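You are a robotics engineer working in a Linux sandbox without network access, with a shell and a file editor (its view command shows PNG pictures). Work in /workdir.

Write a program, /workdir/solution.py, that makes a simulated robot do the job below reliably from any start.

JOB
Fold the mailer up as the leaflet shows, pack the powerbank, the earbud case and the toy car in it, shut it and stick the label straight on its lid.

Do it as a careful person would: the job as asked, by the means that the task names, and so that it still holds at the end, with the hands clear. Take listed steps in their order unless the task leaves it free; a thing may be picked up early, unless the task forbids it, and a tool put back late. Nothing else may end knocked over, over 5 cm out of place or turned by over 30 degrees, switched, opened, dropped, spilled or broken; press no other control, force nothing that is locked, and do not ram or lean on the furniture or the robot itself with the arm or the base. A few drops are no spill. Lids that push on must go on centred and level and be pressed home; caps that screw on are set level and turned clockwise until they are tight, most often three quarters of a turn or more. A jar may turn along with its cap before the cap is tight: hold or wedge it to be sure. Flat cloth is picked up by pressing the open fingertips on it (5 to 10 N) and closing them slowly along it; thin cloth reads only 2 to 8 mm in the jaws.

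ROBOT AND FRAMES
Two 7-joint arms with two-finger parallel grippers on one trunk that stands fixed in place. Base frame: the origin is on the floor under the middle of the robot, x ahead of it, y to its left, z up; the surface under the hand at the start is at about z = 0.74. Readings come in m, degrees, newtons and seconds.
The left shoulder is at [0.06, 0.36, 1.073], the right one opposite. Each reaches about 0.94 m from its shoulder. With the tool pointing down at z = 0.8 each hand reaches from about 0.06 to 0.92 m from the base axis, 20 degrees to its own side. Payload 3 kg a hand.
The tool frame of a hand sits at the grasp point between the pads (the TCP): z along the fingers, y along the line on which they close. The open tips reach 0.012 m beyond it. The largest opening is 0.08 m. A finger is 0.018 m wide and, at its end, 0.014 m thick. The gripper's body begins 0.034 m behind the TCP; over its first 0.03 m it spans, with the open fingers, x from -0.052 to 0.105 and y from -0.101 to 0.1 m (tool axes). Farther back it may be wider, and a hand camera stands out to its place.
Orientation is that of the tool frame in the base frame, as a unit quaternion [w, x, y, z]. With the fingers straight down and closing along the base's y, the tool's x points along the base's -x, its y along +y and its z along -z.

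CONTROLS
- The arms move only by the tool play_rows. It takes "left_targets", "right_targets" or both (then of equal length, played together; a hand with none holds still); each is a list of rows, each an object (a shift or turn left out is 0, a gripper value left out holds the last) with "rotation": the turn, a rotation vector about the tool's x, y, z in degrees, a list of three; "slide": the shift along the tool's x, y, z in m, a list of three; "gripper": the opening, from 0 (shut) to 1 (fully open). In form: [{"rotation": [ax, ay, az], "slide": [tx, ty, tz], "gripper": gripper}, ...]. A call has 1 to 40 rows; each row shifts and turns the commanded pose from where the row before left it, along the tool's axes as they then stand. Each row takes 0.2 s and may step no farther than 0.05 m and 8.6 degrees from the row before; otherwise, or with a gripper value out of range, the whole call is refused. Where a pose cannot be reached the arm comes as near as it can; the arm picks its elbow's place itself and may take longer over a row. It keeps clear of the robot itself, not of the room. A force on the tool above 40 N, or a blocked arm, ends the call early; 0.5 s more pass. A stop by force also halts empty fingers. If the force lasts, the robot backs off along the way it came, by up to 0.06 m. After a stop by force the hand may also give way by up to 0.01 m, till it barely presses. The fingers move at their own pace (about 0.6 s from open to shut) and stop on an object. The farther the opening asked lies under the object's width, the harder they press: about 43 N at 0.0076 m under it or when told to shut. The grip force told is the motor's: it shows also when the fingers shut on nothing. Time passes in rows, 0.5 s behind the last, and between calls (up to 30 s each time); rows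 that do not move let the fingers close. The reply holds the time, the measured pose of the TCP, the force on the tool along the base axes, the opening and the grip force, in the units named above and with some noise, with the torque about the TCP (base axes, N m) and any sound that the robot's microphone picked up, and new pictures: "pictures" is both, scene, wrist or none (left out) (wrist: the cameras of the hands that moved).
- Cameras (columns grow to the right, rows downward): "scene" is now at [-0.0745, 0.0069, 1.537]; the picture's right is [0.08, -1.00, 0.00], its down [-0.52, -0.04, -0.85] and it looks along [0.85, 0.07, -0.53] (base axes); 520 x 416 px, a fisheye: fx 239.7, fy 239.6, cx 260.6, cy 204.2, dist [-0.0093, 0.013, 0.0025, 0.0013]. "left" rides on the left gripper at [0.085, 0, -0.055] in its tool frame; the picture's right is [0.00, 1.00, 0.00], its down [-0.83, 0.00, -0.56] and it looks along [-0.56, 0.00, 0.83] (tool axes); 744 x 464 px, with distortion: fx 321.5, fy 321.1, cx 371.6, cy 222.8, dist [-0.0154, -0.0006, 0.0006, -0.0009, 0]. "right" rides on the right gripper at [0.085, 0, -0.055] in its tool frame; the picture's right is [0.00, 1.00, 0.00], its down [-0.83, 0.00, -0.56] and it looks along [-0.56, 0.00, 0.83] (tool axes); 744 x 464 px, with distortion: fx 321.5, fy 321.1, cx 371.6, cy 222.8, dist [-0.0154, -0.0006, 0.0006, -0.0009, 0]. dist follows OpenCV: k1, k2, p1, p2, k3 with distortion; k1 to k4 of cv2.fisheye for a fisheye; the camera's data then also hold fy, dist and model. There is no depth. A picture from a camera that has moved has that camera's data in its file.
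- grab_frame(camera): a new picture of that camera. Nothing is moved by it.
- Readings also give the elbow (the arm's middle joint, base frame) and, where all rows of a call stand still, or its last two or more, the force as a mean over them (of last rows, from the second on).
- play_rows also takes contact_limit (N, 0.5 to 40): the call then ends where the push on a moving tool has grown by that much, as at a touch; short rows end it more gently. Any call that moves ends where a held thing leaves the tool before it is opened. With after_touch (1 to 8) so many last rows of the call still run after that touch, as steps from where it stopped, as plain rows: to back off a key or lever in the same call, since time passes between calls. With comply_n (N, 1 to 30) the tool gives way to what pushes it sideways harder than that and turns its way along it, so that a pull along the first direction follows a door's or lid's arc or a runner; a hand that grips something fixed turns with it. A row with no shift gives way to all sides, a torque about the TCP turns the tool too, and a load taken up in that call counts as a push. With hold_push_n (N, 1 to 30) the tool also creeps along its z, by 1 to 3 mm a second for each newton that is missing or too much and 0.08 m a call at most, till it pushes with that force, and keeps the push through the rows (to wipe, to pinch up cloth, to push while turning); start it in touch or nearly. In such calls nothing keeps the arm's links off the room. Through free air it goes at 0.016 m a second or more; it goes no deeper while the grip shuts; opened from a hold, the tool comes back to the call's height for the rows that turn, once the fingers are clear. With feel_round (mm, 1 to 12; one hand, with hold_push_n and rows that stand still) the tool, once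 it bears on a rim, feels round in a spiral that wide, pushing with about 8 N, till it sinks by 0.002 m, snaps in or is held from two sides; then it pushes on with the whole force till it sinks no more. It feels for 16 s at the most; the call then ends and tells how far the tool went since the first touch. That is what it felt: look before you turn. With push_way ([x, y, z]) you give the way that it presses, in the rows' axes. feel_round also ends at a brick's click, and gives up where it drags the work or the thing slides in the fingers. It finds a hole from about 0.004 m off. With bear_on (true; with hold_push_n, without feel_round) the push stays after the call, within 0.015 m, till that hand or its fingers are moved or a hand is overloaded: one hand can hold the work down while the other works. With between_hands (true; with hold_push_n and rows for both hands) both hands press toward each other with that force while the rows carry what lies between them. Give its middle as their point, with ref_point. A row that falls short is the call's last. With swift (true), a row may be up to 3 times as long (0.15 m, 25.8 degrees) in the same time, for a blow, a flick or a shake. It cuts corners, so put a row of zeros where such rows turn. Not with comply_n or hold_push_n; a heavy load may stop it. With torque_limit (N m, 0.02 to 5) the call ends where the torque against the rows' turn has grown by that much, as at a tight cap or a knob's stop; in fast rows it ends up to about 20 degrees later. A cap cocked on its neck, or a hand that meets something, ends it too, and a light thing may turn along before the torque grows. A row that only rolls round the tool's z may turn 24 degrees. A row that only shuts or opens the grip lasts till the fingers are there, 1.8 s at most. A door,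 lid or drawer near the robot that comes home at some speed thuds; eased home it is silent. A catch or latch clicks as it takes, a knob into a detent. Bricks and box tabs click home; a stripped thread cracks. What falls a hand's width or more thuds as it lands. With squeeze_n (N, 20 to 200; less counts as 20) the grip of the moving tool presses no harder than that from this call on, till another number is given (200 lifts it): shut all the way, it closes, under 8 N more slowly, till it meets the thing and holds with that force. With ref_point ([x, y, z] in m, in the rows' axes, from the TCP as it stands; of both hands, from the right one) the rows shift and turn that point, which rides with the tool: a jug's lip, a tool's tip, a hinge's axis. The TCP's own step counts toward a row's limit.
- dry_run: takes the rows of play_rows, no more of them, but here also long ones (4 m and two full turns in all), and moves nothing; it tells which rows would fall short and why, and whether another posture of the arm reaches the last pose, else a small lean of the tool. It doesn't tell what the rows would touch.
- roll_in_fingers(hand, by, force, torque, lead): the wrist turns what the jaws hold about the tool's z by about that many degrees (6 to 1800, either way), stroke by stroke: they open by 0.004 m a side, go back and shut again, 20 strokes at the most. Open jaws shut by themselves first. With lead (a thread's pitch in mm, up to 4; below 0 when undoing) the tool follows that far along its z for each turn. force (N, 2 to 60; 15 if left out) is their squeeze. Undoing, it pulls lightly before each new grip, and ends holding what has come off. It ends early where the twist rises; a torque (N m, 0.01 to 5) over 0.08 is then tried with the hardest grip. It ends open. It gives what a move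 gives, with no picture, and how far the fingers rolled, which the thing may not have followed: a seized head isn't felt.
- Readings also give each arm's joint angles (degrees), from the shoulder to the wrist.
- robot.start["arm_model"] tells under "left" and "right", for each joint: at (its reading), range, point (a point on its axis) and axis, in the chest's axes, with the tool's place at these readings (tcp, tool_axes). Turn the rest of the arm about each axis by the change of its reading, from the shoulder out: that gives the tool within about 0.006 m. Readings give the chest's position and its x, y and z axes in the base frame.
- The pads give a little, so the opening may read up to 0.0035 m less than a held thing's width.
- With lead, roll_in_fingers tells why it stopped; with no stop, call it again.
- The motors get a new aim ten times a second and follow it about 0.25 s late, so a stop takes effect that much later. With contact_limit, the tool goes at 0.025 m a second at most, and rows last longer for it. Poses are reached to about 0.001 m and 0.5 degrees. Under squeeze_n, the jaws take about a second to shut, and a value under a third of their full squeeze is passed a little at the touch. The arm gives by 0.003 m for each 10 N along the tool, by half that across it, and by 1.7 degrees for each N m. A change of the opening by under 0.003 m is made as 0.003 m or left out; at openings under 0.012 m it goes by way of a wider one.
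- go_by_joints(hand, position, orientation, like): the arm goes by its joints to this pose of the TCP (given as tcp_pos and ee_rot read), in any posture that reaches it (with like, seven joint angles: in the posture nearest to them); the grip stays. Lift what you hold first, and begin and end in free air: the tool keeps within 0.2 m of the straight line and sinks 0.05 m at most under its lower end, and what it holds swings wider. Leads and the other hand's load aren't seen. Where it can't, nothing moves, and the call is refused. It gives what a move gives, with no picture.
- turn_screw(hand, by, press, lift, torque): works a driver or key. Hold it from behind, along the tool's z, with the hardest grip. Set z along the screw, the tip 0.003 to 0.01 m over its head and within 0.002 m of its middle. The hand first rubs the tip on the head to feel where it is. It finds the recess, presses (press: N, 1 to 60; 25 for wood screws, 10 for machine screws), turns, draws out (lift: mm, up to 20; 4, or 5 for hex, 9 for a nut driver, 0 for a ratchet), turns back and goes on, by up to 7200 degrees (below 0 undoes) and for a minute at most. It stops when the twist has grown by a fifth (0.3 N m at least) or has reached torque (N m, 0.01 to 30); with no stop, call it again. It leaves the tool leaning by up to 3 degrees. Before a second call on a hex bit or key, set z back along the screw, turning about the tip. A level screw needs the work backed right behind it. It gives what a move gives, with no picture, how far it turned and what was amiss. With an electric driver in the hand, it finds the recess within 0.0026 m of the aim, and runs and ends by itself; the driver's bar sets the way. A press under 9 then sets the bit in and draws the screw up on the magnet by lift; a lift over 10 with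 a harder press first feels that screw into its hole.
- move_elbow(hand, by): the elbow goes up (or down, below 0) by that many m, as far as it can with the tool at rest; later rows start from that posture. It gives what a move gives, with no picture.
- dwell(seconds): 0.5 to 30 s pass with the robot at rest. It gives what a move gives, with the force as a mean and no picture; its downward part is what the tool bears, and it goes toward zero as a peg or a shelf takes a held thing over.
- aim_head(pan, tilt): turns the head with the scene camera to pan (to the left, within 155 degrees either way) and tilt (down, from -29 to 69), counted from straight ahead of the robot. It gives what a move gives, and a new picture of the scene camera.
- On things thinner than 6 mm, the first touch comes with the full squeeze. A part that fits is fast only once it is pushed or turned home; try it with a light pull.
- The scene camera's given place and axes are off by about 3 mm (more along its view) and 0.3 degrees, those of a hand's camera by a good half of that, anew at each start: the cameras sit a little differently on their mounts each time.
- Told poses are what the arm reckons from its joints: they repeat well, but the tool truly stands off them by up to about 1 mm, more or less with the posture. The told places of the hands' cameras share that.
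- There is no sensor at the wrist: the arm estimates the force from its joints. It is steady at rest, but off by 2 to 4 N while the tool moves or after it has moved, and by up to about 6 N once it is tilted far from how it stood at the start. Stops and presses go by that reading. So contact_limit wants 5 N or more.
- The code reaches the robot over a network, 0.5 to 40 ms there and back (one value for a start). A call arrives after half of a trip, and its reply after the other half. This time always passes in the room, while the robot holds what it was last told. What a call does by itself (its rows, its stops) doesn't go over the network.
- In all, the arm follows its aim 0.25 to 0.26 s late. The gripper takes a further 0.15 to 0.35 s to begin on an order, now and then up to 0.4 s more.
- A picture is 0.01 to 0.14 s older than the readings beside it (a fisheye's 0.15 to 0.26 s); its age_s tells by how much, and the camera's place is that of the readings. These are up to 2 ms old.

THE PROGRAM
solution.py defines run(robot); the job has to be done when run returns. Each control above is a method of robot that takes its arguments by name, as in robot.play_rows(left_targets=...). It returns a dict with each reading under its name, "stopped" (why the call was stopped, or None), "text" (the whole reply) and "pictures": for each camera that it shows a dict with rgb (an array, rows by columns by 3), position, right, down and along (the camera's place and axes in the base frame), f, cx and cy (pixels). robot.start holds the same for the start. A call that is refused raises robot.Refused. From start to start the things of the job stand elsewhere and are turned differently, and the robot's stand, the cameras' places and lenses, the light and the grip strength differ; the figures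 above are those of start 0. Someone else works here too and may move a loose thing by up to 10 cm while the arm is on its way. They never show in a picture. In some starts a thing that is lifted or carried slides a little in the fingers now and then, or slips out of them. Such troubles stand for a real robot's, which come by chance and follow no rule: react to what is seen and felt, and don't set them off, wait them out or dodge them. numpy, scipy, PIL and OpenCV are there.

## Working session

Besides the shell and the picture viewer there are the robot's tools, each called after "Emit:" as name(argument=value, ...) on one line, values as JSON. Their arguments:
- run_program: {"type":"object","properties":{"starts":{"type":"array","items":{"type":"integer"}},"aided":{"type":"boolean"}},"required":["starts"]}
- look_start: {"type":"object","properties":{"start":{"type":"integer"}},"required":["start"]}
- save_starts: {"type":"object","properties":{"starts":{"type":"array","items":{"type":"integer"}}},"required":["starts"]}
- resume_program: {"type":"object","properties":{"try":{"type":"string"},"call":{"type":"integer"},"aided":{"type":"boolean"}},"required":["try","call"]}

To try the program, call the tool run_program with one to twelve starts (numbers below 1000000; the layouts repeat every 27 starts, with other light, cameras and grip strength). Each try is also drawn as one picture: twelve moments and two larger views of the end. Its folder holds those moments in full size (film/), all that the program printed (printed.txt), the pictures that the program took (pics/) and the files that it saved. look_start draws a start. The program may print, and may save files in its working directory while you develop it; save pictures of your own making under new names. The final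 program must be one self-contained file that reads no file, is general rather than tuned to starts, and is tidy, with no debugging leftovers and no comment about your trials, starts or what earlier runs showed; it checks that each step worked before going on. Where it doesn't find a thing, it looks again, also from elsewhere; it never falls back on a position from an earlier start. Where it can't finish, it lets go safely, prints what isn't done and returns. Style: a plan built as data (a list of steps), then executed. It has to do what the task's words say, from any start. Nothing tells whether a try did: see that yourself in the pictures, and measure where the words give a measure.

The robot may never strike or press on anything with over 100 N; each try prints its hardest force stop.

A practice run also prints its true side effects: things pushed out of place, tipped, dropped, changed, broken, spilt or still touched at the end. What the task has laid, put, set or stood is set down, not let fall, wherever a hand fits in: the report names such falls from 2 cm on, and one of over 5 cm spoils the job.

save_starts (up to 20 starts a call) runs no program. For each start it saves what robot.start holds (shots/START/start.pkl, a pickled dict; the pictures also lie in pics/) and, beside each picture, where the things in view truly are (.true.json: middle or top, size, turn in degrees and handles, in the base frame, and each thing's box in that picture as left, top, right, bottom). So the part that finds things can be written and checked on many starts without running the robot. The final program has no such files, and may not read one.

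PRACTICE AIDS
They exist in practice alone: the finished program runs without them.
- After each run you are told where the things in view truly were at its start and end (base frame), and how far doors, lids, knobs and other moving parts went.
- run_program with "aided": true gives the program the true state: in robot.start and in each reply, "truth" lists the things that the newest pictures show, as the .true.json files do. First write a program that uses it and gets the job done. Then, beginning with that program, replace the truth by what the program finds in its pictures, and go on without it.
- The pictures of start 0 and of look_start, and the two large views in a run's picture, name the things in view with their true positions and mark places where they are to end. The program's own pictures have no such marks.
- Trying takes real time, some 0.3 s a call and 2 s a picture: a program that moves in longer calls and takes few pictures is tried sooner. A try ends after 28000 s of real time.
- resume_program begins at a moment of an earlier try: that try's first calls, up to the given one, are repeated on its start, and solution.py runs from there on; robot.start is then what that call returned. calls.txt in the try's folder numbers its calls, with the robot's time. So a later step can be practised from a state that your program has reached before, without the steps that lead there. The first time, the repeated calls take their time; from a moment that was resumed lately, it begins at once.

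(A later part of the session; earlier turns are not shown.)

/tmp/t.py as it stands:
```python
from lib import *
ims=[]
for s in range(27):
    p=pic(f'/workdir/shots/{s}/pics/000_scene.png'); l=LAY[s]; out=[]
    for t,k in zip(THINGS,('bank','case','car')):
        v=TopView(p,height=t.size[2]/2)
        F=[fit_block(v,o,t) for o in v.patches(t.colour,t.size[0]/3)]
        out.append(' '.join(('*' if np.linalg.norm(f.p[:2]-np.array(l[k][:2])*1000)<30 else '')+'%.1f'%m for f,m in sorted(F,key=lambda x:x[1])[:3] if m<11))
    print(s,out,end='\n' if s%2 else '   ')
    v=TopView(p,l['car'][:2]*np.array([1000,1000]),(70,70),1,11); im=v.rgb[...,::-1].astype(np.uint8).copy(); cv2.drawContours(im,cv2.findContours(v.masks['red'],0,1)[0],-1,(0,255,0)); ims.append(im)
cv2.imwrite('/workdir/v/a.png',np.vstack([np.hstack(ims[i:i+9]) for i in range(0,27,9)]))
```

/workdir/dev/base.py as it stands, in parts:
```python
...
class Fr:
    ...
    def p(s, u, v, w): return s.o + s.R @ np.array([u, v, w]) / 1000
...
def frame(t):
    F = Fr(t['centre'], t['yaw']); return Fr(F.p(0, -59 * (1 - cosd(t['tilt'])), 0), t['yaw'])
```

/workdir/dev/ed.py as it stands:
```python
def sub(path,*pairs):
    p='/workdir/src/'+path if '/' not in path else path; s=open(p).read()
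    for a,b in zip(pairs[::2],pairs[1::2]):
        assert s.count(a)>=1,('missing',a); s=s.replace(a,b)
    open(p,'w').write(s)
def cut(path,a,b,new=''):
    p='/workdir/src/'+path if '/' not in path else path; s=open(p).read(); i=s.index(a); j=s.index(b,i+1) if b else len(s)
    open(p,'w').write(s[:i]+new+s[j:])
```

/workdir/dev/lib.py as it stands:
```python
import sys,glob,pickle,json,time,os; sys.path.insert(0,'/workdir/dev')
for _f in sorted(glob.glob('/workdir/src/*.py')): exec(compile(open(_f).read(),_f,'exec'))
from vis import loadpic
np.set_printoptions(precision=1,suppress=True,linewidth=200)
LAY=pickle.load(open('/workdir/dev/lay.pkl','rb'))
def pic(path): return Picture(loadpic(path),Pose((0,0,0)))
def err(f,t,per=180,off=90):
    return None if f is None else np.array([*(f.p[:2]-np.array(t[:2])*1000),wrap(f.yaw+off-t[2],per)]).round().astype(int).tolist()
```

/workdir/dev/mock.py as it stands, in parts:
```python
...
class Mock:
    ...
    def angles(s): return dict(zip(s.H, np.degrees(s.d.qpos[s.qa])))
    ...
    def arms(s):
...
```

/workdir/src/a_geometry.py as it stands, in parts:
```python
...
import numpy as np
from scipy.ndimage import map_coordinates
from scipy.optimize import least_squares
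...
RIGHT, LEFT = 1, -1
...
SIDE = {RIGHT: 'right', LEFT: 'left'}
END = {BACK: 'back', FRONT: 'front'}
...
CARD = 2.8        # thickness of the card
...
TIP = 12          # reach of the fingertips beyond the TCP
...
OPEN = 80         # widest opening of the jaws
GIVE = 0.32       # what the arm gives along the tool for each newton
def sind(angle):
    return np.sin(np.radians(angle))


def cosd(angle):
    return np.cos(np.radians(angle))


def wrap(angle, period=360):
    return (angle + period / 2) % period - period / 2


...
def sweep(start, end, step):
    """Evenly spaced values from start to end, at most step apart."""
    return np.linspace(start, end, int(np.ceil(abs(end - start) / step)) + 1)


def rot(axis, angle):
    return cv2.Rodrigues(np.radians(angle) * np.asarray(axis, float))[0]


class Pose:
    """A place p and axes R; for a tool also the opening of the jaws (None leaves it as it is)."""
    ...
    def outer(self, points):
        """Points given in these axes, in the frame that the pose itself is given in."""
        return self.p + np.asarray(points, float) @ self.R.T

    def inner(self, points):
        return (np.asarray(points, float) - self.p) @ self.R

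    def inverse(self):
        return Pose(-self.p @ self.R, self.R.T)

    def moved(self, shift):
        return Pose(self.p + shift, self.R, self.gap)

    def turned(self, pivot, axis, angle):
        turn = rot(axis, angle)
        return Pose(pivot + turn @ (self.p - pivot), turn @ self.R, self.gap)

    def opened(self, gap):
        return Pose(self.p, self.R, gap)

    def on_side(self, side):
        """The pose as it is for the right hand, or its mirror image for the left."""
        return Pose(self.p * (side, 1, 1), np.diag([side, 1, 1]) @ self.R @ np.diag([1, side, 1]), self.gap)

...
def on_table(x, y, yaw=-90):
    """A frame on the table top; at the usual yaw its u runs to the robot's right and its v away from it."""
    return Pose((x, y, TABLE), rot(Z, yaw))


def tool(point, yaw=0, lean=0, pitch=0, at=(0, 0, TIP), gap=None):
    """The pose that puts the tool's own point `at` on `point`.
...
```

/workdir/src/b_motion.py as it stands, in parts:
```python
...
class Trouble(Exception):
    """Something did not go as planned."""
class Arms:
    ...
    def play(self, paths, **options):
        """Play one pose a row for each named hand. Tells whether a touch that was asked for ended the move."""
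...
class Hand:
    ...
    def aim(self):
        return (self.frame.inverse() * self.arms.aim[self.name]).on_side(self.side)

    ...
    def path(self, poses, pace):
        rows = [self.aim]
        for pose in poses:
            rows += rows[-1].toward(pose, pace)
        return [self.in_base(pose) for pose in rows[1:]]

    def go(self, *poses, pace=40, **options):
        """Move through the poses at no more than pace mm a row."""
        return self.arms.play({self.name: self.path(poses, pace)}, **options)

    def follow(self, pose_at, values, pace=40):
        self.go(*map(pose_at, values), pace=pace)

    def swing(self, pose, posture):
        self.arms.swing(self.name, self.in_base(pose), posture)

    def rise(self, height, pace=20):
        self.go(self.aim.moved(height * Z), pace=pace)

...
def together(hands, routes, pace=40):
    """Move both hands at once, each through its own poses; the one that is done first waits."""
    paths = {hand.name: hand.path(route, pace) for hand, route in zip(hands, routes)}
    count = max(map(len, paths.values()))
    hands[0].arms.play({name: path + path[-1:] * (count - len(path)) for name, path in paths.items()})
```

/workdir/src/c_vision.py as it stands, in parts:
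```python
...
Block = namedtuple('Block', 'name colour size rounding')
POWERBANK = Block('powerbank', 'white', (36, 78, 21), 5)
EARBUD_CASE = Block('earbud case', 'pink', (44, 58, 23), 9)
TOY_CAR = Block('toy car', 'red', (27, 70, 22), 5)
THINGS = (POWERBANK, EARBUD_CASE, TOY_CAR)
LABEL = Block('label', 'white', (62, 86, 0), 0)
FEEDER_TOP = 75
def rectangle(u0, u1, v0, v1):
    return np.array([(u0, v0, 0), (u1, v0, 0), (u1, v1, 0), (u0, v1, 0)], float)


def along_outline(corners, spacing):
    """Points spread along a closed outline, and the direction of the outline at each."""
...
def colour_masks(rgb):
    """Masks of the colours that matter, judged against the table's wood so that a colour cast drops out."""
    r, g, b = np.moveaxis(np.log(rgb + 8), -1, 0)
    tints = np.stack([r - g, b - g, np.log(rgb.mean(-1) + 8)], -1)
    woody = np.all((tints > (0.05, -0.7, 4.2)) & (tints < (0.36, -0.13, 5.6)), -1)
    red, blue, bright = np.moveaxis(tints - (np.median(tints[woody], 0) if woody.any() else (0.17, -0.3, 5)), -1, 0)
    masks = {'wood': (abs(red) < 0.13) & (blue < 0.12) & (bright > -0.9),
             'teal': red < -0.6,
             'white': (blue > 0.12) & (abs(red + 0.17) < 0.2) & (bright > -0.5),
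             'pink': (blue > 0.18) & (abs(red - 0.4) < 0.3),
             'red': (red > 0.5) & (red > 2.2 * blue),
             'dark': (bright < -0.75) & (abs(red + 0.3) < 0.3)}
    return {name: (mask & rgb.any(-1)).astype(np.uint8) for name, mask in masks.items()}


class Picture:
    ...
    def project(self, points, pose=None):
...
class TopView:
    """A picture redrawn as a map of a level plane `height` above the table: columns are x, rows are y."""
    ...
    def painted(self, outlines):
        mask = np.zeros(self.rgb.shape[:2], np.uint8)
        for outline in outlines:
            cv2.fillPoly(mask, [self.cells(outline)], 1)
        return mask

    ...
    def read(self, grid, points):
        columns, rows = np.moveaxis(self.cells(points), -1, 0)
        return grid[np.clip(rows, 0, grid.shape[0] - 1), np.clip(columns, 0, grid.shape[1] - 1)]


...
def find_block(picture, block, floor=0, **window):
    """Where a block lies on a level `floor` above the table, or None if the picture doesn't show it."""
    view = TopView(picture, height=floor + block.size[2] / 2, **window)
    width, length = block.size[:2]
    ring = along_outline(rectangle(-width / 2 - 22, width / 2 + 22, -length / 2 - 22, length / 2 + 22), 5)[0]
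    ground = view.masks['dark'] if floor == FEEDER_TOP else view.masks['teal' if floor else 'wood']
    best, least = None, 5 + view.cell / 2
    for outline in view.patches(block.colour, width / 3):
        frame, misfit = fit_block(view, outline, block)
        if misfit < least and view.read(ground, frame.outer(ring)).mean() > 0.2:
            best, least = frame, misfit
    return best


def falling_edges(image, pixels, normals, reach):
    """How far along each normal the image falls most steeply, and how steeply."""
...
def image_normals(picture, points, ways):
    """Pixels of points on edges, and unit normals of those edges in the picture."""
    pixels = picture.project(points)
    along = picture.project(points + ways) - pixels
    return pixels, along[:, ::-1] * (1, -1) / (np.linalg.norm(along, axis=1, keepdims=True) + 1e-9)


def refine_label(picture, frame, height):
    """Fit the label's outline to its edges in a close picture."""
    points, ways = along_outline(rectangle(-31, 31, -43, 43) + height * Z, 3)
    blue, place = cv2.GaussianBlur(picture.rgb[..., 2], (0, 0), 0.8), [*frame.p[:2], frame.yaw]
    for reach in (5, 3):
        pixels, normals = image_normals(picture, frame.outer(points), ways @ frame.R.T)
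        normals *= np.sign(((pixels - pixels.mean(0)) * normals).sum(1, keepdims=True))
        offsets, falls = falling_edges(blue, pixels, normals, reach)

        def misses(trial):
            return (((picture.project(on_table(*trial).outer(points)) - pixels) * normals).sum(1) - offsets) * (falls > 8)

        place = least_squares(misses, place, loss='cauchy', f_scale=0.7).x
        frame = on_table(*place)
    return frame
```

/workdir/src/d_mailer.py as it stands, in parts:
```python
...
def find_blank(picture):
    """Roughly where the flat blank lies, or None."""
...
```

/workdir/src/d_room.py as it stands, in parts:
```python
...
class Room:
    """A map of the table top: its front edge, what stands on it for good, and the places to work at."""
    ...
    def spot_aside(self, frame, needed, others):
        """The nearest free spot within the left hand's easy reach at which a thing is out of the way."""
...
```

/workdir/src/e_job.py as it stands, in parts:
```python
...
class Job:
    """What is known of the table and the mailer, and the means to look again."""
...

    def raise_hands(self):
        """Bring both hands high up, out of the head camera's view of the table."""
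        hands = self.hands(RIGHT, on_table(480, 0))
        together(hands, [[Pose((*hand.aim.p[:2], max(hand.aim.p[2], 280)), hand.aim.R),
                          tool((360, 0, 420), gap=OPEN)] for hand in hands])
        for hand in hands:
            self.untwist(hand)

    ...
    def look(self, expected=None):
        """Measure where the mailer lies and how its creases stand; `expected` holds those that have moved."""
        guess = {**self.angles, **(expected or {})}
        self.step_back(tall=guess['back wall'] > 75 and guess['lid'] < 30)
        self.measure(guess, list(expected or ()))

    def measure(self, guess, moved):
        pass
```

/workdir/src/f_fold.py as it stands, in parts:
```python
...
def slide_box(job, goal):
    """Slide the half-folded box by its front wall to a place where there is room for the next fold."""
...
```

View /workdir/v/a.png

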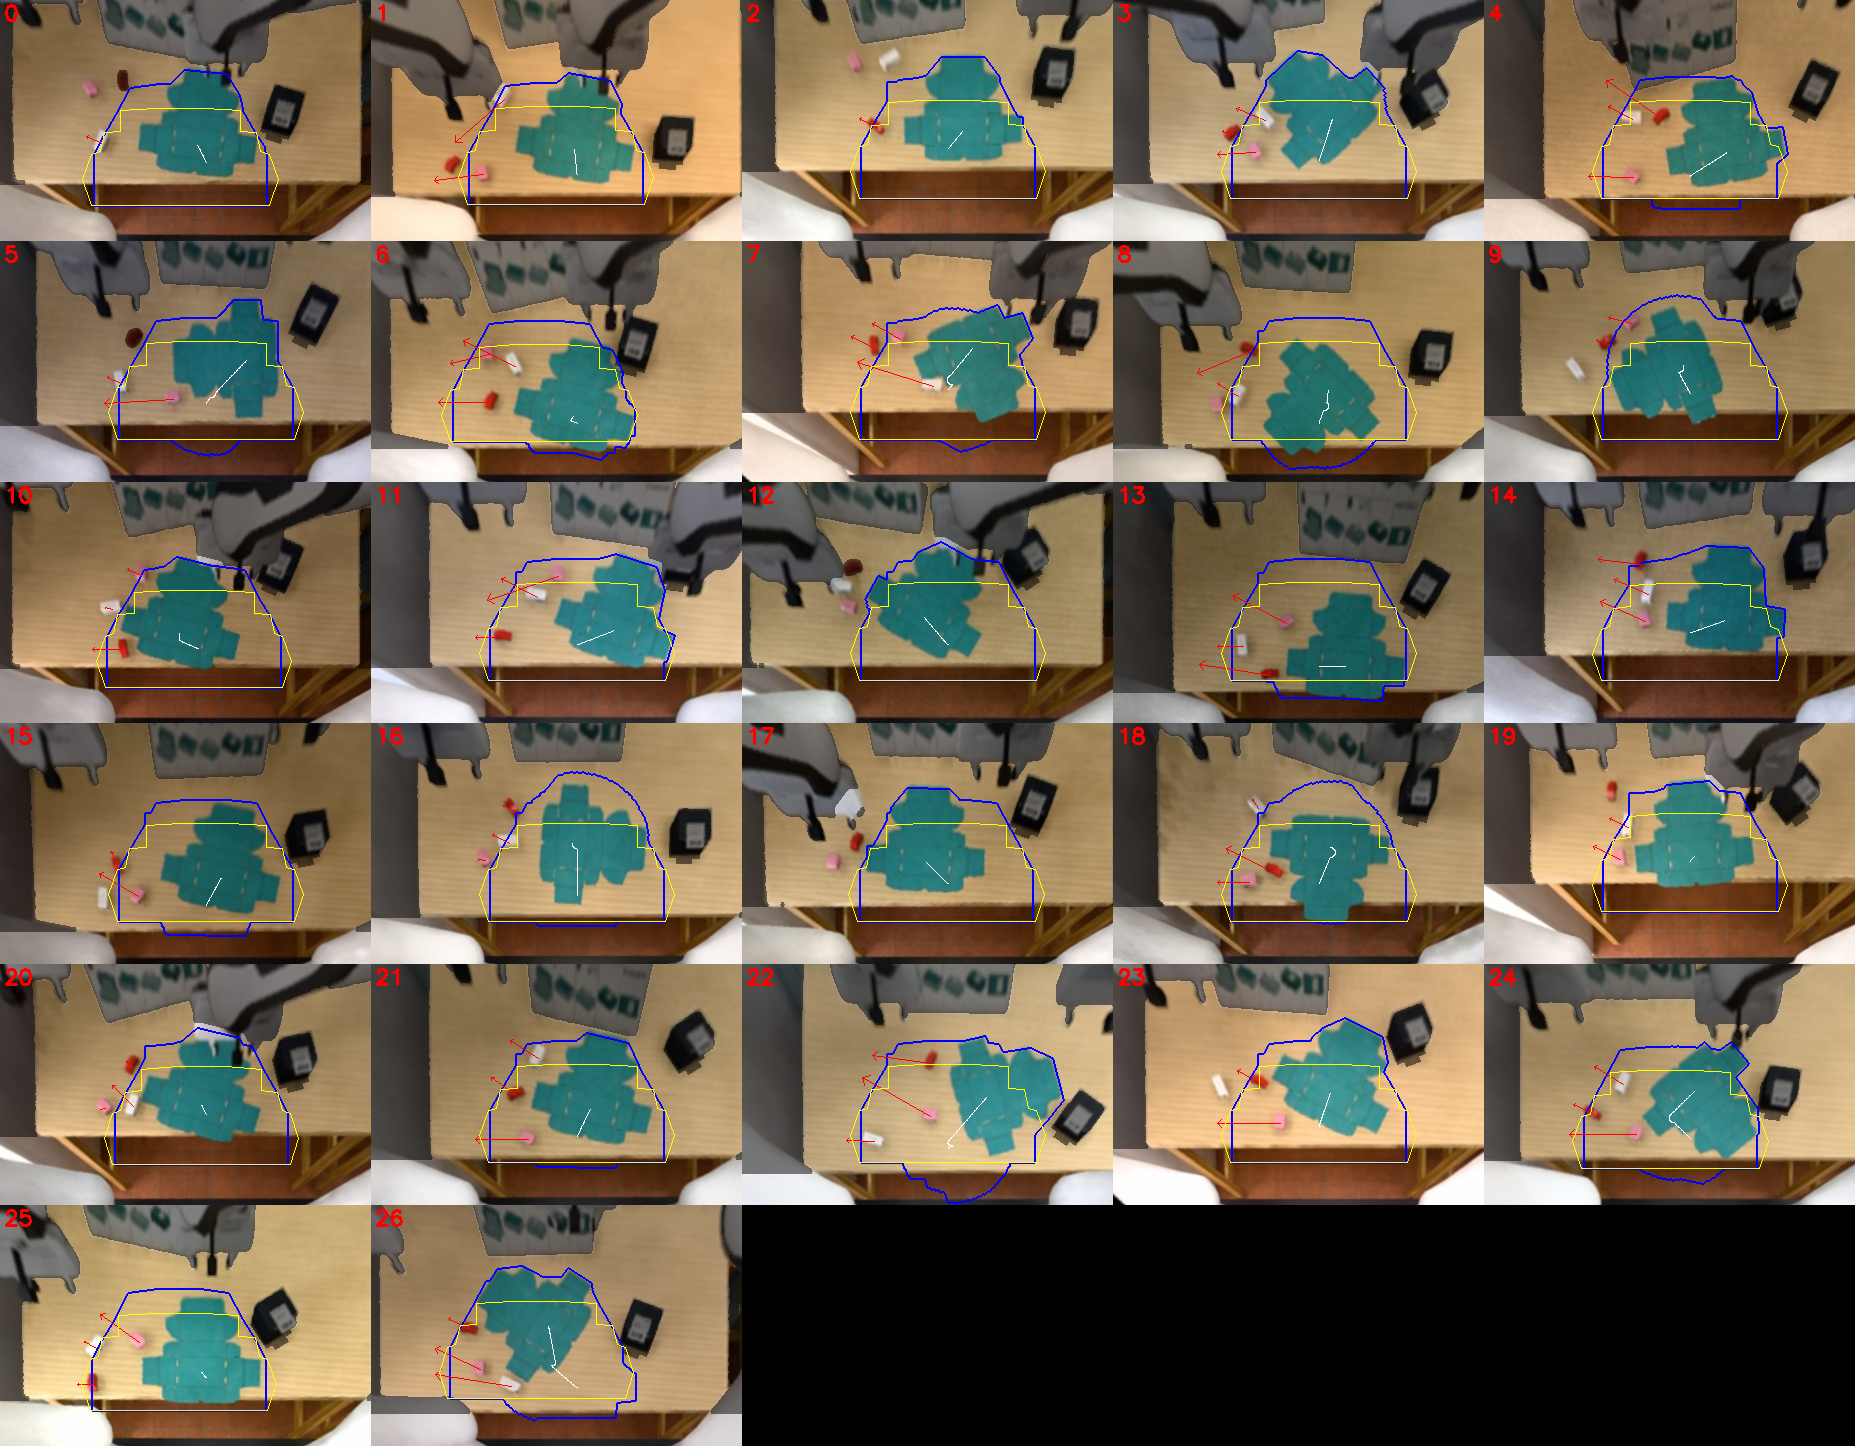

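```bash
cd /workdir && cp /tmp/t.py dev/t.py && python3 dev/t.py
```

```text
0 ['*2.8 10.5', '*2.5', '3.9 *6.8 9.7']   1 ['9.8 10.3', '*3.0', '*5.6']
2 ['*1.9 7.6 10.1', '*3.0', '*5.1']   3 ['*1.9 9.1', '*1.7', '*5.1']
4 ['*1.8 10.6', '*2.2', '*5.3']   5 ['*2.3 10.7', '*1.8', '3.7 *5.1 6.2']
6 ['*2.1 8.1', '*2.3', '*4.5 7.3']   7 ['*3.9 10.0', '*2.4', '*5.5']
8 ['*1.8 10.0', '*1.9', '*4.6']   9 ['*3.8', '*2.1', '*5.2 9.8']
10 ['*2.3', '*2.7', '*3.8 6.1 9.5']   11 ['*1.2', '*2.6', '*4.5 7.8']
12 ['10.1', '*2.7', '5.7 *6.3']   13 ['*2.0 11.0', '*2.3', '*4.3 8.3']
14 ['*4.1 10.2', '*1.9', '3.1 4.7 *5.3']   15 ['*4.1 10.5', '*1.3 10.7', '*5.3']
16 ['*2.0 10.3', '*2.6', '*4.4']   17 ['9.9', '*2.2', '*5.3']
18 ['*2.3 9.1', '*1.5', '*3.7']   19 ['*2.0 9.2', '*2.5', '']
20 ['*2.3 10.1', '*2.3', '*5.1']   21 ['*1.7 5.2 9.5', '*1.9', '*5.1']
22 ['*1.2', '*2.3', '*6.8']   23 ['*2.1 10.6', '*2.5', '*4.6']
24 ['*1.2 10.6', '*2.5', '*5.2']   25 ['*2.1 8.9 9.7', '*2.3', '*4.7']
26 ['*2.3 10.2', '*2.0', '*4.5 10.3']   
```

View /workdir/v/a.png

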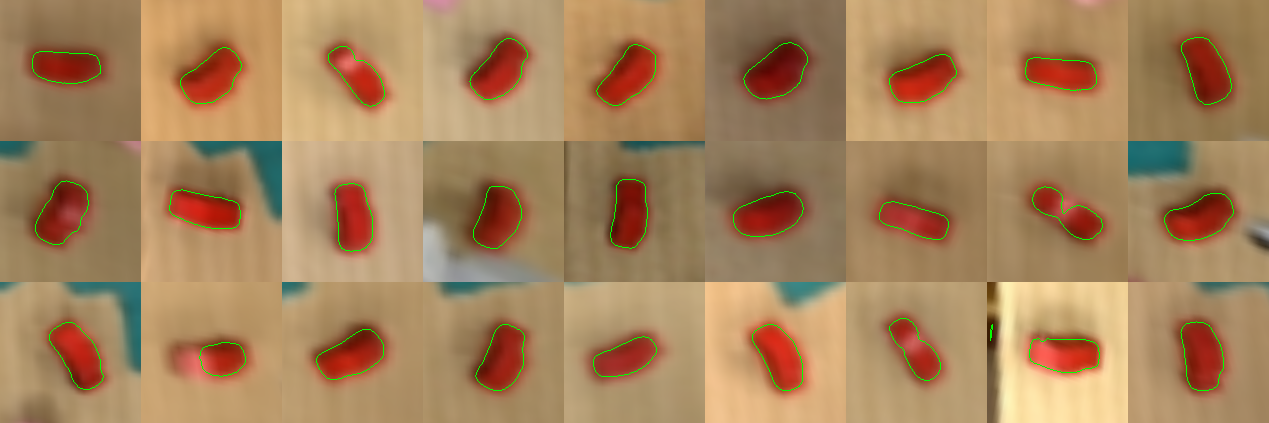

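```bash
cd /workdir && cat > dev/t.py <<'E'
from ed import *
sub('c_vision.py',"'red': (red > 0.5) & (red > 2.2 * blue),","'red': binary_propagation((red > 0.9) & (bright > -1.2), mask=red > 0.4),",
 "Block('toy car', 'red', (27, 70, 22), 5)","Block('toy car', 'red', (27, 70, 19), 7)",
 "    ground = view.masks['dark'] if floor == FEEDER_TOP else view.masks['teal' if floor else 'wood']\n","    ground, share = (view.masks['dark'], 0.2) if floor == FEEDER_TOP else (view.masks['wood'] | view.masks['teal'], 0.45)\n",
 ".mean() > 0.2:",".mean() > share:")
sub('a_geometry.py',"import map_coordinates","import binary_propagation, map_coordinates")
cut('c_vision.py','def refine_label',None,'''def refine_label(picture, frame, reaches=(5, 3), hanging=False):
    """Fit the label's outline, from a frame in its middle, to its edges. Gives None if they are not there.

    The label may shift and turn in its own plane; one that hangs in the fingers may also droop.
    """
    def placed(fit):
        return frame * Pose((fit[0], fit[1], 0), rot(Z, fit[2])).turned(-27 * Y, X, fit[3] * hanging)

    def misses(fit):
        across = ((picture.project(placed(fit).outer(points)) - pixels) * normals).sum(1)
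        return np.append((across - offsets) * (falls > 8), 0.05 * fit)

    points, ways = along_outline(rectangle(-31, 31, -43, 43), 3)
    blue, fit = cv2.GaussianBlur(picture.rgb.min(2), (0, 0), 0.8), np.zeros(4)
    for reach in reaches:
        pixels, normals = image_normals(picture, placed(fit).outer(points), ways @ placed(fit).R.T)
        normals *= np.sign(((pixels - pixels.mean(0)) * normals).sum(1, keepdims=True))
        offsets, falls = falling_edges(blue, pixels, normals, reach)
        fit = least_squares(misses, fit, loss='cauchy', f_scale=reach / 4).x
    return placed(fit) if np.mean((abs(misses(fit)[:-4]) < 1.5) & (falls > 8)) > 0.45 else None


''')
sub('c_vision.py',"blue, fit = cv2","white, fit = cv2","falling_edges(blue,","falling_edges(white,")
cut('e_job.py','    def measure(self, guess',None,'''    def measure(self, guess, moved, cameras=('left', 'right')):
        pass

    def search(self, find, what):
        """Look for something with each camera, then again from high up and from farther ahead."""
        for ahead in (None, 0, 170):
            if ahead is not None:
                self.raise_hands(ahead)
            for camera in ('scene', 'left', 'right'):
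                found = find(self.eyes.picture(camera))
                if found:
                    return found
        raise Trouble(f'the {what} is not to be seen')

    def find(self, block, floor=0):
        return self.search(partial(find_block, block=block, floor=floor), block.name)


''')
sub('e_job.py',"def raise_hands(self):","def raise_hands(self, ahead=0):","tool((360, 0, 420), gap=OPEN)","tool((360 - ahead / 2, ahead, 420 - ahead / 2), gap=OPEN)")
E
python3 dev/t.py
cat > src/e_prepare.py <<'E'
# ------------------------------------------------------------------------------ preparing the table

CARRY = 110                                           # height of the fingertips on the way with a thing
GRIP_HEIGHT = {POWERBANK: 10, EARBUD_CASE: 10, TOY_CAR: 9}


def survey(job):
    """Find everything and map the table."""
    job.raise_hands()
    picture = job.eyes.picture('scene')
    job.box = find_blank(picture) or job.search(find_blank, 'mailer')
    job.label = find_block(picture, LABEL, FEEDER_TOP) or job.find(LABEL, FEEDER_TOP)
    job.things = {thing: find_block(picture, thing) or job.find(thing) for thing in THINGS}
    job.room = Room(picture, job.box, job.things, job.label)


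def take_thing(job, thing):
    """Pick a thing up with the left hand, after a close look at where it lies now. Gives that hand."""
    width = thing.size[0]
    for _ in range(5):
        hand = job.hand(LEFT, job.things[thing])
        hand.go(tool(CARRY * Z, gap=OPEN), tool(75 * Z))
        seen = find_block(job.eyes.picture('left'), thing, middle=hand.frame.p, half=(170, 170), cell=1)
        job.things[thing] = seen or job.find(thing)
        if not seen or np.linalg.norm(seen.p - hand.frame.p) > 30:
            continue
        hand.frame = on_table(*seen.p[:2], hand.frame.yaw + wrap(seen.yaw - hand.frame.yaw, 180))
        hand.go(tool(36 * Z, gap=width + 16), pace=10)
        if not hand.go(tool(GRIP_HEIGHT[thing] * Z), pace=3, contact_limit=8):
            hand.grip(0)
            hand.rise(12, pace=6)
            if holds(hand, thing):
                return hand
            hand.rise(-12, pace=4)
            hand.grip(width + 16)
        hand.rise(60)
    raise Trouble(f'the {thing.name} could not be picked up')


def holds(hand, thing):
    return abs(hand.width - thing.size[0]) < 7


def carry(job, thing, frame, route):
    """Take a thing along a route of fingertip places in the frame and let go of it at the last one."""
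    for _ in range(4):
        hand = take_thing(job, thing)
        hand.go(tool(route[0][2] * Z), pace=20)
        hand.frame = frame
        for point in route[:-1]:
            if holds(hand, thing):
                hand.go(tool(np.array(point)), pace=30)
        if holds(hand, thing):
            hand.go(tool(np.array(route[-1])), pace=3, contact_limit=8)
            hand.grip(thing.size[0] + 6)
            hand.go(tool((*route[-1][:2], CARRY)), pace=20)
            return
        hand.go(Pose((*hand.aim.p[:2], CARRY), hand.aim.R, OPEN))
        if is_packed(job, thing):
            return
        job.things[thing] = job.find(thing)
    raise Trouble(f'the {thing.name} keeps slipping out of the fingers')


def clear_work_area(job):
    """Set aside those things that the blank or the hands would run into."""
    needed = job.room.needed(job.box)

    def room_left(thing):
        return job.room.view.read(needed, job.things[thing].outer(rectangle(-0.5, 0.5, -0.5, 0.5) * thing.size)).min()

    for thing in sorted(THINGS, key=room_left, reverse=True):
        if room_left(thing) < 15:
            others = {other: frame for other, frame in job.things.items() if other != thing}
            spot = job.room.spot_aside(job.things[thing], needed, others)
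            carry(job, thing, spot, [(0, 0, 48), (0, 0, 24), (0, 0, GRIP_HEIGHT[thing] + 1)])
            job.things[thing] = spot
    job.look()


def drag_blank(job, route):
    """Press on the flat blank with both hands and draw it through the frames of the route."""
    def pressing(height):
        return tool((118, 0, CARD + height), 90, gap=0)

    middle, turn = job.box * MIDDLE_OF_BLANK, wrap(route[-1].yaw - job.box.yaw)
    stance = job.box.inverse() * on_table(*middle.p[:2], -90 - turn / 2)
    hands = job.hands(RIGHT, job.box * stance)
    together(hands, [[pressing(90), pressing(20)]] * 2)
    together(hands, [[pressing(4)]] * 2, pace=8)
    together(hands, [[pressing(-10 * GIVE)]] * 2, pace=1.2)
    job.arms.play({hand.name: [frame * stance * hand.aim.on_side(hand.side) for frame in route] for hand in hands})
    job.box = route[-1]
    together(job.hands(RIGHT, job.box * stance), [[pressing(8)]] * 2, pace=3)


def square_blank(job):
    """Slide and turn the blank until it lies square with its front wall over the table's edge."""
    for _ in range(6):
        off = job.room.at_edge.inverse() * job.box
        if abs(off.p[0]) < 20 and abs(off.p[1]) < 7 and abs(off.yaw) < 4:
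            return
        route = job.room.route(job.box, job.things)
        stroke = abs(off.yaw) / np.ceil(abs(off.yaw) / 70 + 1e-6) + 0.1
        drag_blank(job, [frame for frame in route if abs(wrap(frame.yaw - job.box.yaw)) <= stroke])
        job.look()
    raise Trouble('the blank does not follow the hands')


E
cat > src/g_pack.py <<'E'
# ------------------------------------------------------------------------------------------- packing

def is_packed(job, thing):
    """Whether the left hand's camera sees the thing inside the folded box."""
    view = TopView(job.eyes.picture('left'), job.box.p, (200, 250), 2, CARD + thing.size[2])
    inside = view.painted([job.box.outer(rectangle(-93, 93, -57, 57))])
    area = (view.masks[thing.colour] & inside).sum() * view.cell ** 2
    return job.angles['left inner wall'] > 60 and area > 0.4 * thing.size[0] * thing.size[1]


def pack(job, thing, u):
    """Bring a thing in from the side, below the open lid, and set it down as deep as the hand fits."""
    job.hand(RIGHT).go(tool((300, 0, 250), 80))
    hand = job.hand(LEFT)
    hand.go(tool((290, -15, max(hand.aim.p[2], CARRY))))
    lowest = 23.5 if thing is POWERBANK else 25.5
    carry(job, thing, job.box, [(290, -15, CARRY), (-u, -15, CARRY), (-u, 1, 90), (-u, 1, 45), (-u, 1, lowest)])
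    hand.go(tool((-u, -15, 200), pitch=12, gap=OPEN))
    if not is_packed(job, thing):
        job.things[thing] = job.find(thing)
        raise Trouble(f'the {thing.name} is not in the box')


E
cat > src/i_label.py <<'E'
# ----------------------------------------------------------------------------------------- labelling

LID_TOP = 63.4
LABEL_PLACE = 1                                       # v of the label's middle on the lid
PEELING_POSTURES = ((96, -72, -115, 141, -141, 24, -32), (114, 74, -65, 155, 149, 32, 28), (50, 22, 0, 130, -100, 35, 52))
LAYING_POSTURE = (50, 22, 0, 130, -100, 35, 52)


def at_label(v, w, gap=0, roll=90):
    """Jaws that point ahead and down, one above the other."""
    return tool((0, v, w), roll, pitch=-45, gap=gap)


def on_label(u, v, height):
    """Shut fingers that come down on the lid from behind and outside."""
    point = np.array([u, v, LID_TOP + height])
    return tool(point, 90, 30, at=(9, 0, TIP), gap=0).turned(point, Z, 40)


def see_label(job):
    """Measure the label on the feeder from close above."""
    for _ in range(3):
        hand = job.hand(RIGHT, on_table(*job.label.p[:2]))
        hand.go(tool((0, 30, 260), gap=OPEN), tool((0, 30, 170), pitch=10))
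        picture = job.eyes.picture('right')
        seen = find_block(picture, LABEL, FEEDER_TOP, middle=job.label.p, half=(170, 170), cell=1)
        seen = seen and refine_label(picture, seen.moved(FEEDER_TOP * Z))
        job.label = on_table(*seen.p[:2], seen.yaw) if seen else job.find(LABEL, FEEDER_TOP)
        if seen:
            return
    raise Trouble('the label is not to be seen on the feeder')


def peel_label(job):
    """Pinch the end of the label that juts out of the feeder and lift it off."""
    see_label(job)
    hand = job.hand(RIGHT, job.label)
    way = [(-55, 78), (-28, 78), (-22, 110), (0, 190)]
    for posture in PEELING_POSTURES:
        for roll in (90, -90):
            try:
                hand.swing(at_label(-50, 170, roll=roll), posture)
            except Trouble:
                continue
            if hand.can_reach([at_label(v, w, roll=roll) for v, w in way]):
                break
        else:
            continue
        break
    grip = partial(at_label, roll=roll)
    hand.go(grip(-55, 78, 30), pace=20)
    hand.go(grip(-28, 78, 30), pace=5)
    hand.go(grip(-26, 81, 16), grip(-26, 81, 16), grip(-25, 84, 16))
    hand.grip(0)
    hand.go(grip(-24, 92), grip(-20, 110), pace=3)
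    hand.go(grip(0, 190), pace=12)


def lay_label(job):
    """Check how the label hangs, touch its far edge down on the lid and roll it on toward the fingers."""
    def rolled(slope):
        far_edge = np.array([0, LABEL_PLACE + 43, LID_TOP + 1.1])
        reach = free - 2.3 * ((48 - slope) / 38) ** 2
        return straight.moved(far_edge + reach * np.array([0, -cosd(slope), sind(slope)]) - tips)

    hand, helper = job.hands(RIGHT)
    roll = 90 if hand.aim.R[2, 1] < 0 else -90
    job.measure(job.angles, [], cameras=('left',))
    helper.go(on_label(120, 110, 90).opened(OPEN))
    hand.swing(at_label(-10, 200, roll=roll), LAYING_POSTURE[:6] + (LAYING_POSTURE[6] + roll - 90,))
    hand.go(at_label(-10, 150, roll=roll), pace=12)
    tips = np.array([0, -10, 150])
    label = Pose(tips + 27 * Y).turned(tips, X, -50)
    label = refine_label(job.eyes.picture('left'), job.box * label, (16, 8, 4, 3), hanging=True)
    if not label:
        raise Trouble('the label is not in the fingers')
    label = job.box.inverse() * label
    free = 43 - label.inner(tips)[1]
    straight = hand.aim.turned(tips, label.R[:, 2], np.degrees(np.arcsin(label.R[0, 1])))
    straight = straight.moved(X * label.inner(tips)[0])
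    hand.go(rolled(48).moved(12 * Z), pace=8)
    hand.follow(rolled, sweep(48, 9, 3), pace=3)
    helper.go(on_label(60, 70, 50), on_label(18, LABEL_PLACE + 30, 8), pace=15)
    helper.go(on_label(18, LABEL_PLACE + 30, -3.5), pace=1.2)
    hand.go(*[rolled(9).moved(gap / 2 * np.array([0, cosd(45), sind(45)])).opened(gap) for gap in (8, 14, 20, 20, 20)])
    start = hand.aim
    hand.go(start.moved((0, -7, 3)), start.moved((0, -37, 6)), pace=2)
    hand.go(start.moved((0, -47, 34)), start.moved((120, -40, 110)), pace=20)
    helper.rise(20, pace=5)


def press_label(job):
    """Press the label on along its whole length."""
    hand = job.hand(LEFT)
    for v in (30, 0, -30):
        def over(height):
            return tool((0, LABEL_PLACE + v, LID_TOP + height), gap=20)

        hand.go(over(25))
        hand.go(over(5), pace=6)
        hand.go(over(-4.5), pace=1.2)
        hand.go(over(25), pace=6)


def check_label(job):
    for camera in SIDE.values():
        picture = job.eyes.picture(camera)
        label = refine_label(picture, job.box * Pose((0, LABEL_PLACE, LID_TOP)), (12, 6, 3))
        if label and abs(wrap(label.yaw - job.box.yaw)) < 5:
            return
    raise Trouble('the label does not lie flat and straight on the lid')


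E
cat > src/j_plan.py <<'E'
# ------------------------------------------------------------------------------------------ the plan

# `creases` gives, for each crease that a step moves, the least, usual and greatest angle that it may leave.
Step = namedtuple('Step', 'name action creases', defaults=(None,))


def ears_in(side):
    return {f'{SIDE[side]} {end} ear': (78, 88, 125) for end in END.values()}


def side_locked(side):
    return {f'{SIDE[side]} outer wall': (84, 90, 96), f'{SIDE[side]} wall top': (0, 80, 180),
            f'{SIDE[side]} inner wall': (60, 99, 140), 'front wall': (78, 88, 98), 'back wall': (78, 89, 98)}


PLAN = [
    Step('survey the table', survey),
    Step('clear the work area', clear_work_area),
    Step('lay the blank square at the edge', square_blank),
    Step('lift the front wall', lift_front_wall, {'front wall': (12, 26, 120)}),
    Step('crease the front wall', crease_front_wall, {'front wall': (52, 71, 120)}),
    Step('make room behind the blank', lambda job: slide_box(job, job.room.for_back_fold), {}),
    Step('start the back crease', start_back_crease, {'back wall': (8, 16, 120)}),
    Step('crease the back wall', crease_back_wall, {'back wall': (48, 66, 120)}),
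    Step('make room beside the box', lambda job: slide_box(job, job.room.for_work), {}),
    Step('fold the right ears in', partial(crease_ears, side=RIGHT), ears_in(RIGHT)),
    Step('fold the left ears in', partial(crease_ears, side=LEFT), ears_in(LEFT)),
    Step('crease the right wall', partial(crease_side_wall, side=RIGHT), {'right outer wall': (22, 40, 96)}),
    Step('roll the right wall over', partial(lock_first_side, side=RIGHT), side_locked(RIGHT)),
    Step('roll the left wall over', partial(lock_second_side, side=LEFT), side_locked(LEFT)),
    Step('pack the powerbank', partial(pack, thing=POWERBANK, u=4), {}),
    Step('pack the earbud case', partial(pack, thing=EARBUD_CASE, u=-42), {}),
    Step('pack the toy car', partial(pack, thing=TOY_CAR, u=46), {}),
    Step('crease the tuck flap', crease_flap, {'tuck flap': (30, 46, 100)}),
    Step('crease the right wing', partial(crease_wing, side=RIGHT), {'right lid wing': (34, 50, 100)}),
    Step('crease the left wing', partial(crease_wing, side=LEFT), {'left lid wing': (34, 50, 100)}),
    Step('tuck the wings in', tuck_wings,
         {'lid': (20, 40, 96), 'right lid wing': (75, 85, 110), 'left lid wing': (75, 85, 110)}),
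    Step('shut the lid', shut_lid, {'lid': (85, 91, 98), 'tuck flap': (70, 88, 120)}),
    Step('peel the label off', peel_label),
    Step('lay the label on the lid', lay_label, {}),
    Step('press the label on', press_label, {'lid': (85, 91, 98)}),
    Step('check the label', check_label),
]


def perform(job, step):
    """Do one step and check in pictures that the creases stand as they should."""
    step.action(job)
    if step.creases is not None:
        job.look({name: usual for name, (_, usual, _) in step.creases.items()})
        for name, (least, _, greatest) in step.creases.items():
            if not least <= job.angles[name] <= greatest:
                raise Trouble(f'the {name} stands at {job.angles[name]:.0f} degrees')


def run(robot):
    job = Job(robot)
    for step in PLAN:
        perform(job, step)
E
cat > dev/t.py <<'E'
from ed import *
sub('b_motion.py','''    def swing(self, pose, posture):
''','''    def can_reach(self, poses):
        rows = self.arms.rows(self.name, self.path(poses, 20))
        text = self.arms.robot.dry_run(**{self.name + '_targets': rows})['text']
        return 'short' not in text

    def swing(self, pose, posture):
''')
E
python3 dev/t.py; python3 dev/t_room.py | cut -c1-70 | awk '{printf "%s | ",$0} NR%2==0{print ""}'; grep -h -i -B1 -A3 "dry" runs/*/log.txt runs/*/printed.txt | head -20; grep -h dry runs/*/calls.txt | head -3
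```

```text
0 [-3, -2, 1] [2, -1, 4] [1, -4, -6] [-2, -3, 1] [-2, -1, -1] edge 1.0 | 1 [4, 8, -2] None [4, 8, -8] [1, 7, -6] [0, 7, 1] edge 1.0 [406  18] [ | 
2 [4, 4, -1] [10, 9, 2] [11, 10, 0] [6, 6, 0] [6, 5, 0] edge -1.0 [506 | 3 [7, -5, 0] [8, 2, -1] [5, -1, -2] [7, 0, -4] [8, -5, -3] edge 1.0 [4 | 
4 [-5, -3, 2] [-5, 4, -3] [-5, 5, -1] [-6, 5, 1] [-5, 6, 0] edge -1.0  | 5 [2, -4, -2] [5, 2, -1] [4, 1, -8] [3, 1, 1] [7, -2, 2] edge -1.0 [45 | 
6 [6, 3, 0] [14, 9, 3] [13, 11, 0] [8, 9, -2] [12, 2, 1] edge 1.0 [374 | 7 [6, -3, 0] [10, -2, 6] [7, 4, 10] [5, 3, 4] [9, 1, 0] edge 1.0 [506  | 
8 [9, 3, 1] [8, 2, 2] [8, 2, 0] [8, 1, -5] [8, -2, 0] edge -1.0 [374   | 9 [-5, 6, 0] [-7, 3, 0] [-7, 5, 6] [-7, 3, 8] None edge -3.0 [494  18] | 
10 [-4, 3, 0] [-7, 0, -3] [-7, 0, 2] [-6, -1, 6] None edge -3.0 [434   | 11 [-5, 3, 0] [2, 8, 1] [1, 7, 5] [1, 7, -2] None edge -1.0 [450  18]  | 
12 [-2, 6, 0] None [4, 9, -4] [5, 8, 7] [2, 0, 1] edge -1.0 [450  18]  | 13 [-5, -2, -2] [-4, 4, 0] [-4, 2, 0] [-5, 3, -1] [-7, 1, -1] edge -1. | 
14 [-7, 2, 1] [-4, 4, 2] [-3, 2, -9] [-5, 3, 4] [-4, -1, -1] edge 1.0  | 15 [5, 5, 0] [1, 13, 2] [-1, 9, 0] [-1, 9, 2] [0, 8, 3] edge 1.0 [370  | 
16 [15, -2, -2] [10, 4, 0] [11, 4, -2] [11, 2, -4] [12, -2, -3] edge 1 | 17 [1, 5, 1] None [4, 4, 6] [2, 6, 1] [5, 3, -1] edge 1.0 [458  18] [4 | 
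18 [7, 2, 1] [14, 9, 3] [8, 5, -11] [8, 3, 3] [7, 1, -8] edge -1.0 [45 | 19 [0, 0, 2] [3, 9, 2] [0, 5, 1] [5, 7, 3] [5, 4, -3] edge 1.0 [550  1 | 
20 [3, -1, 3] [3, 2, -4] [2, 3, 0] [0, 3, 7] [0, 0, 1] edge 1.0 [502   | 21 [8, 8, -1] [15, 6, 2] [8, 7, -5] [10, 7, -2] [16, 1, -1] edge -1.0  | 
22 [-2, 1, -2] [-4, 2, 1] [-3, 3, 4] [-8, 5, -1] [-1, 5, 1] edge -1.0  | 23 [11, 4, 0] [6, 10, 0] [2, 6, 3] [5, 5, 2] [7, 1, 0] edge -1.0 [454  | 
24 [-3, 1, 1] [2, 1, 1] [1, -1, 6] [0, -3, 0] [0, 0, 1] edge 1.0 [406  | 25 [10, 0, 1] [11, 5, 2] [10, 2, -4] [9, 3, -2] [6, -2, 1] edge -1.0 [ | 
26 [8, 7, 2] [4, 7, 2] [3, 6, 0] [4, 5, 2] [1, 9, -1] edge -1.0 [370   | 3 6.2 s dry_run
4 6.2 s dry_run
5 6.2 s dry_run
```

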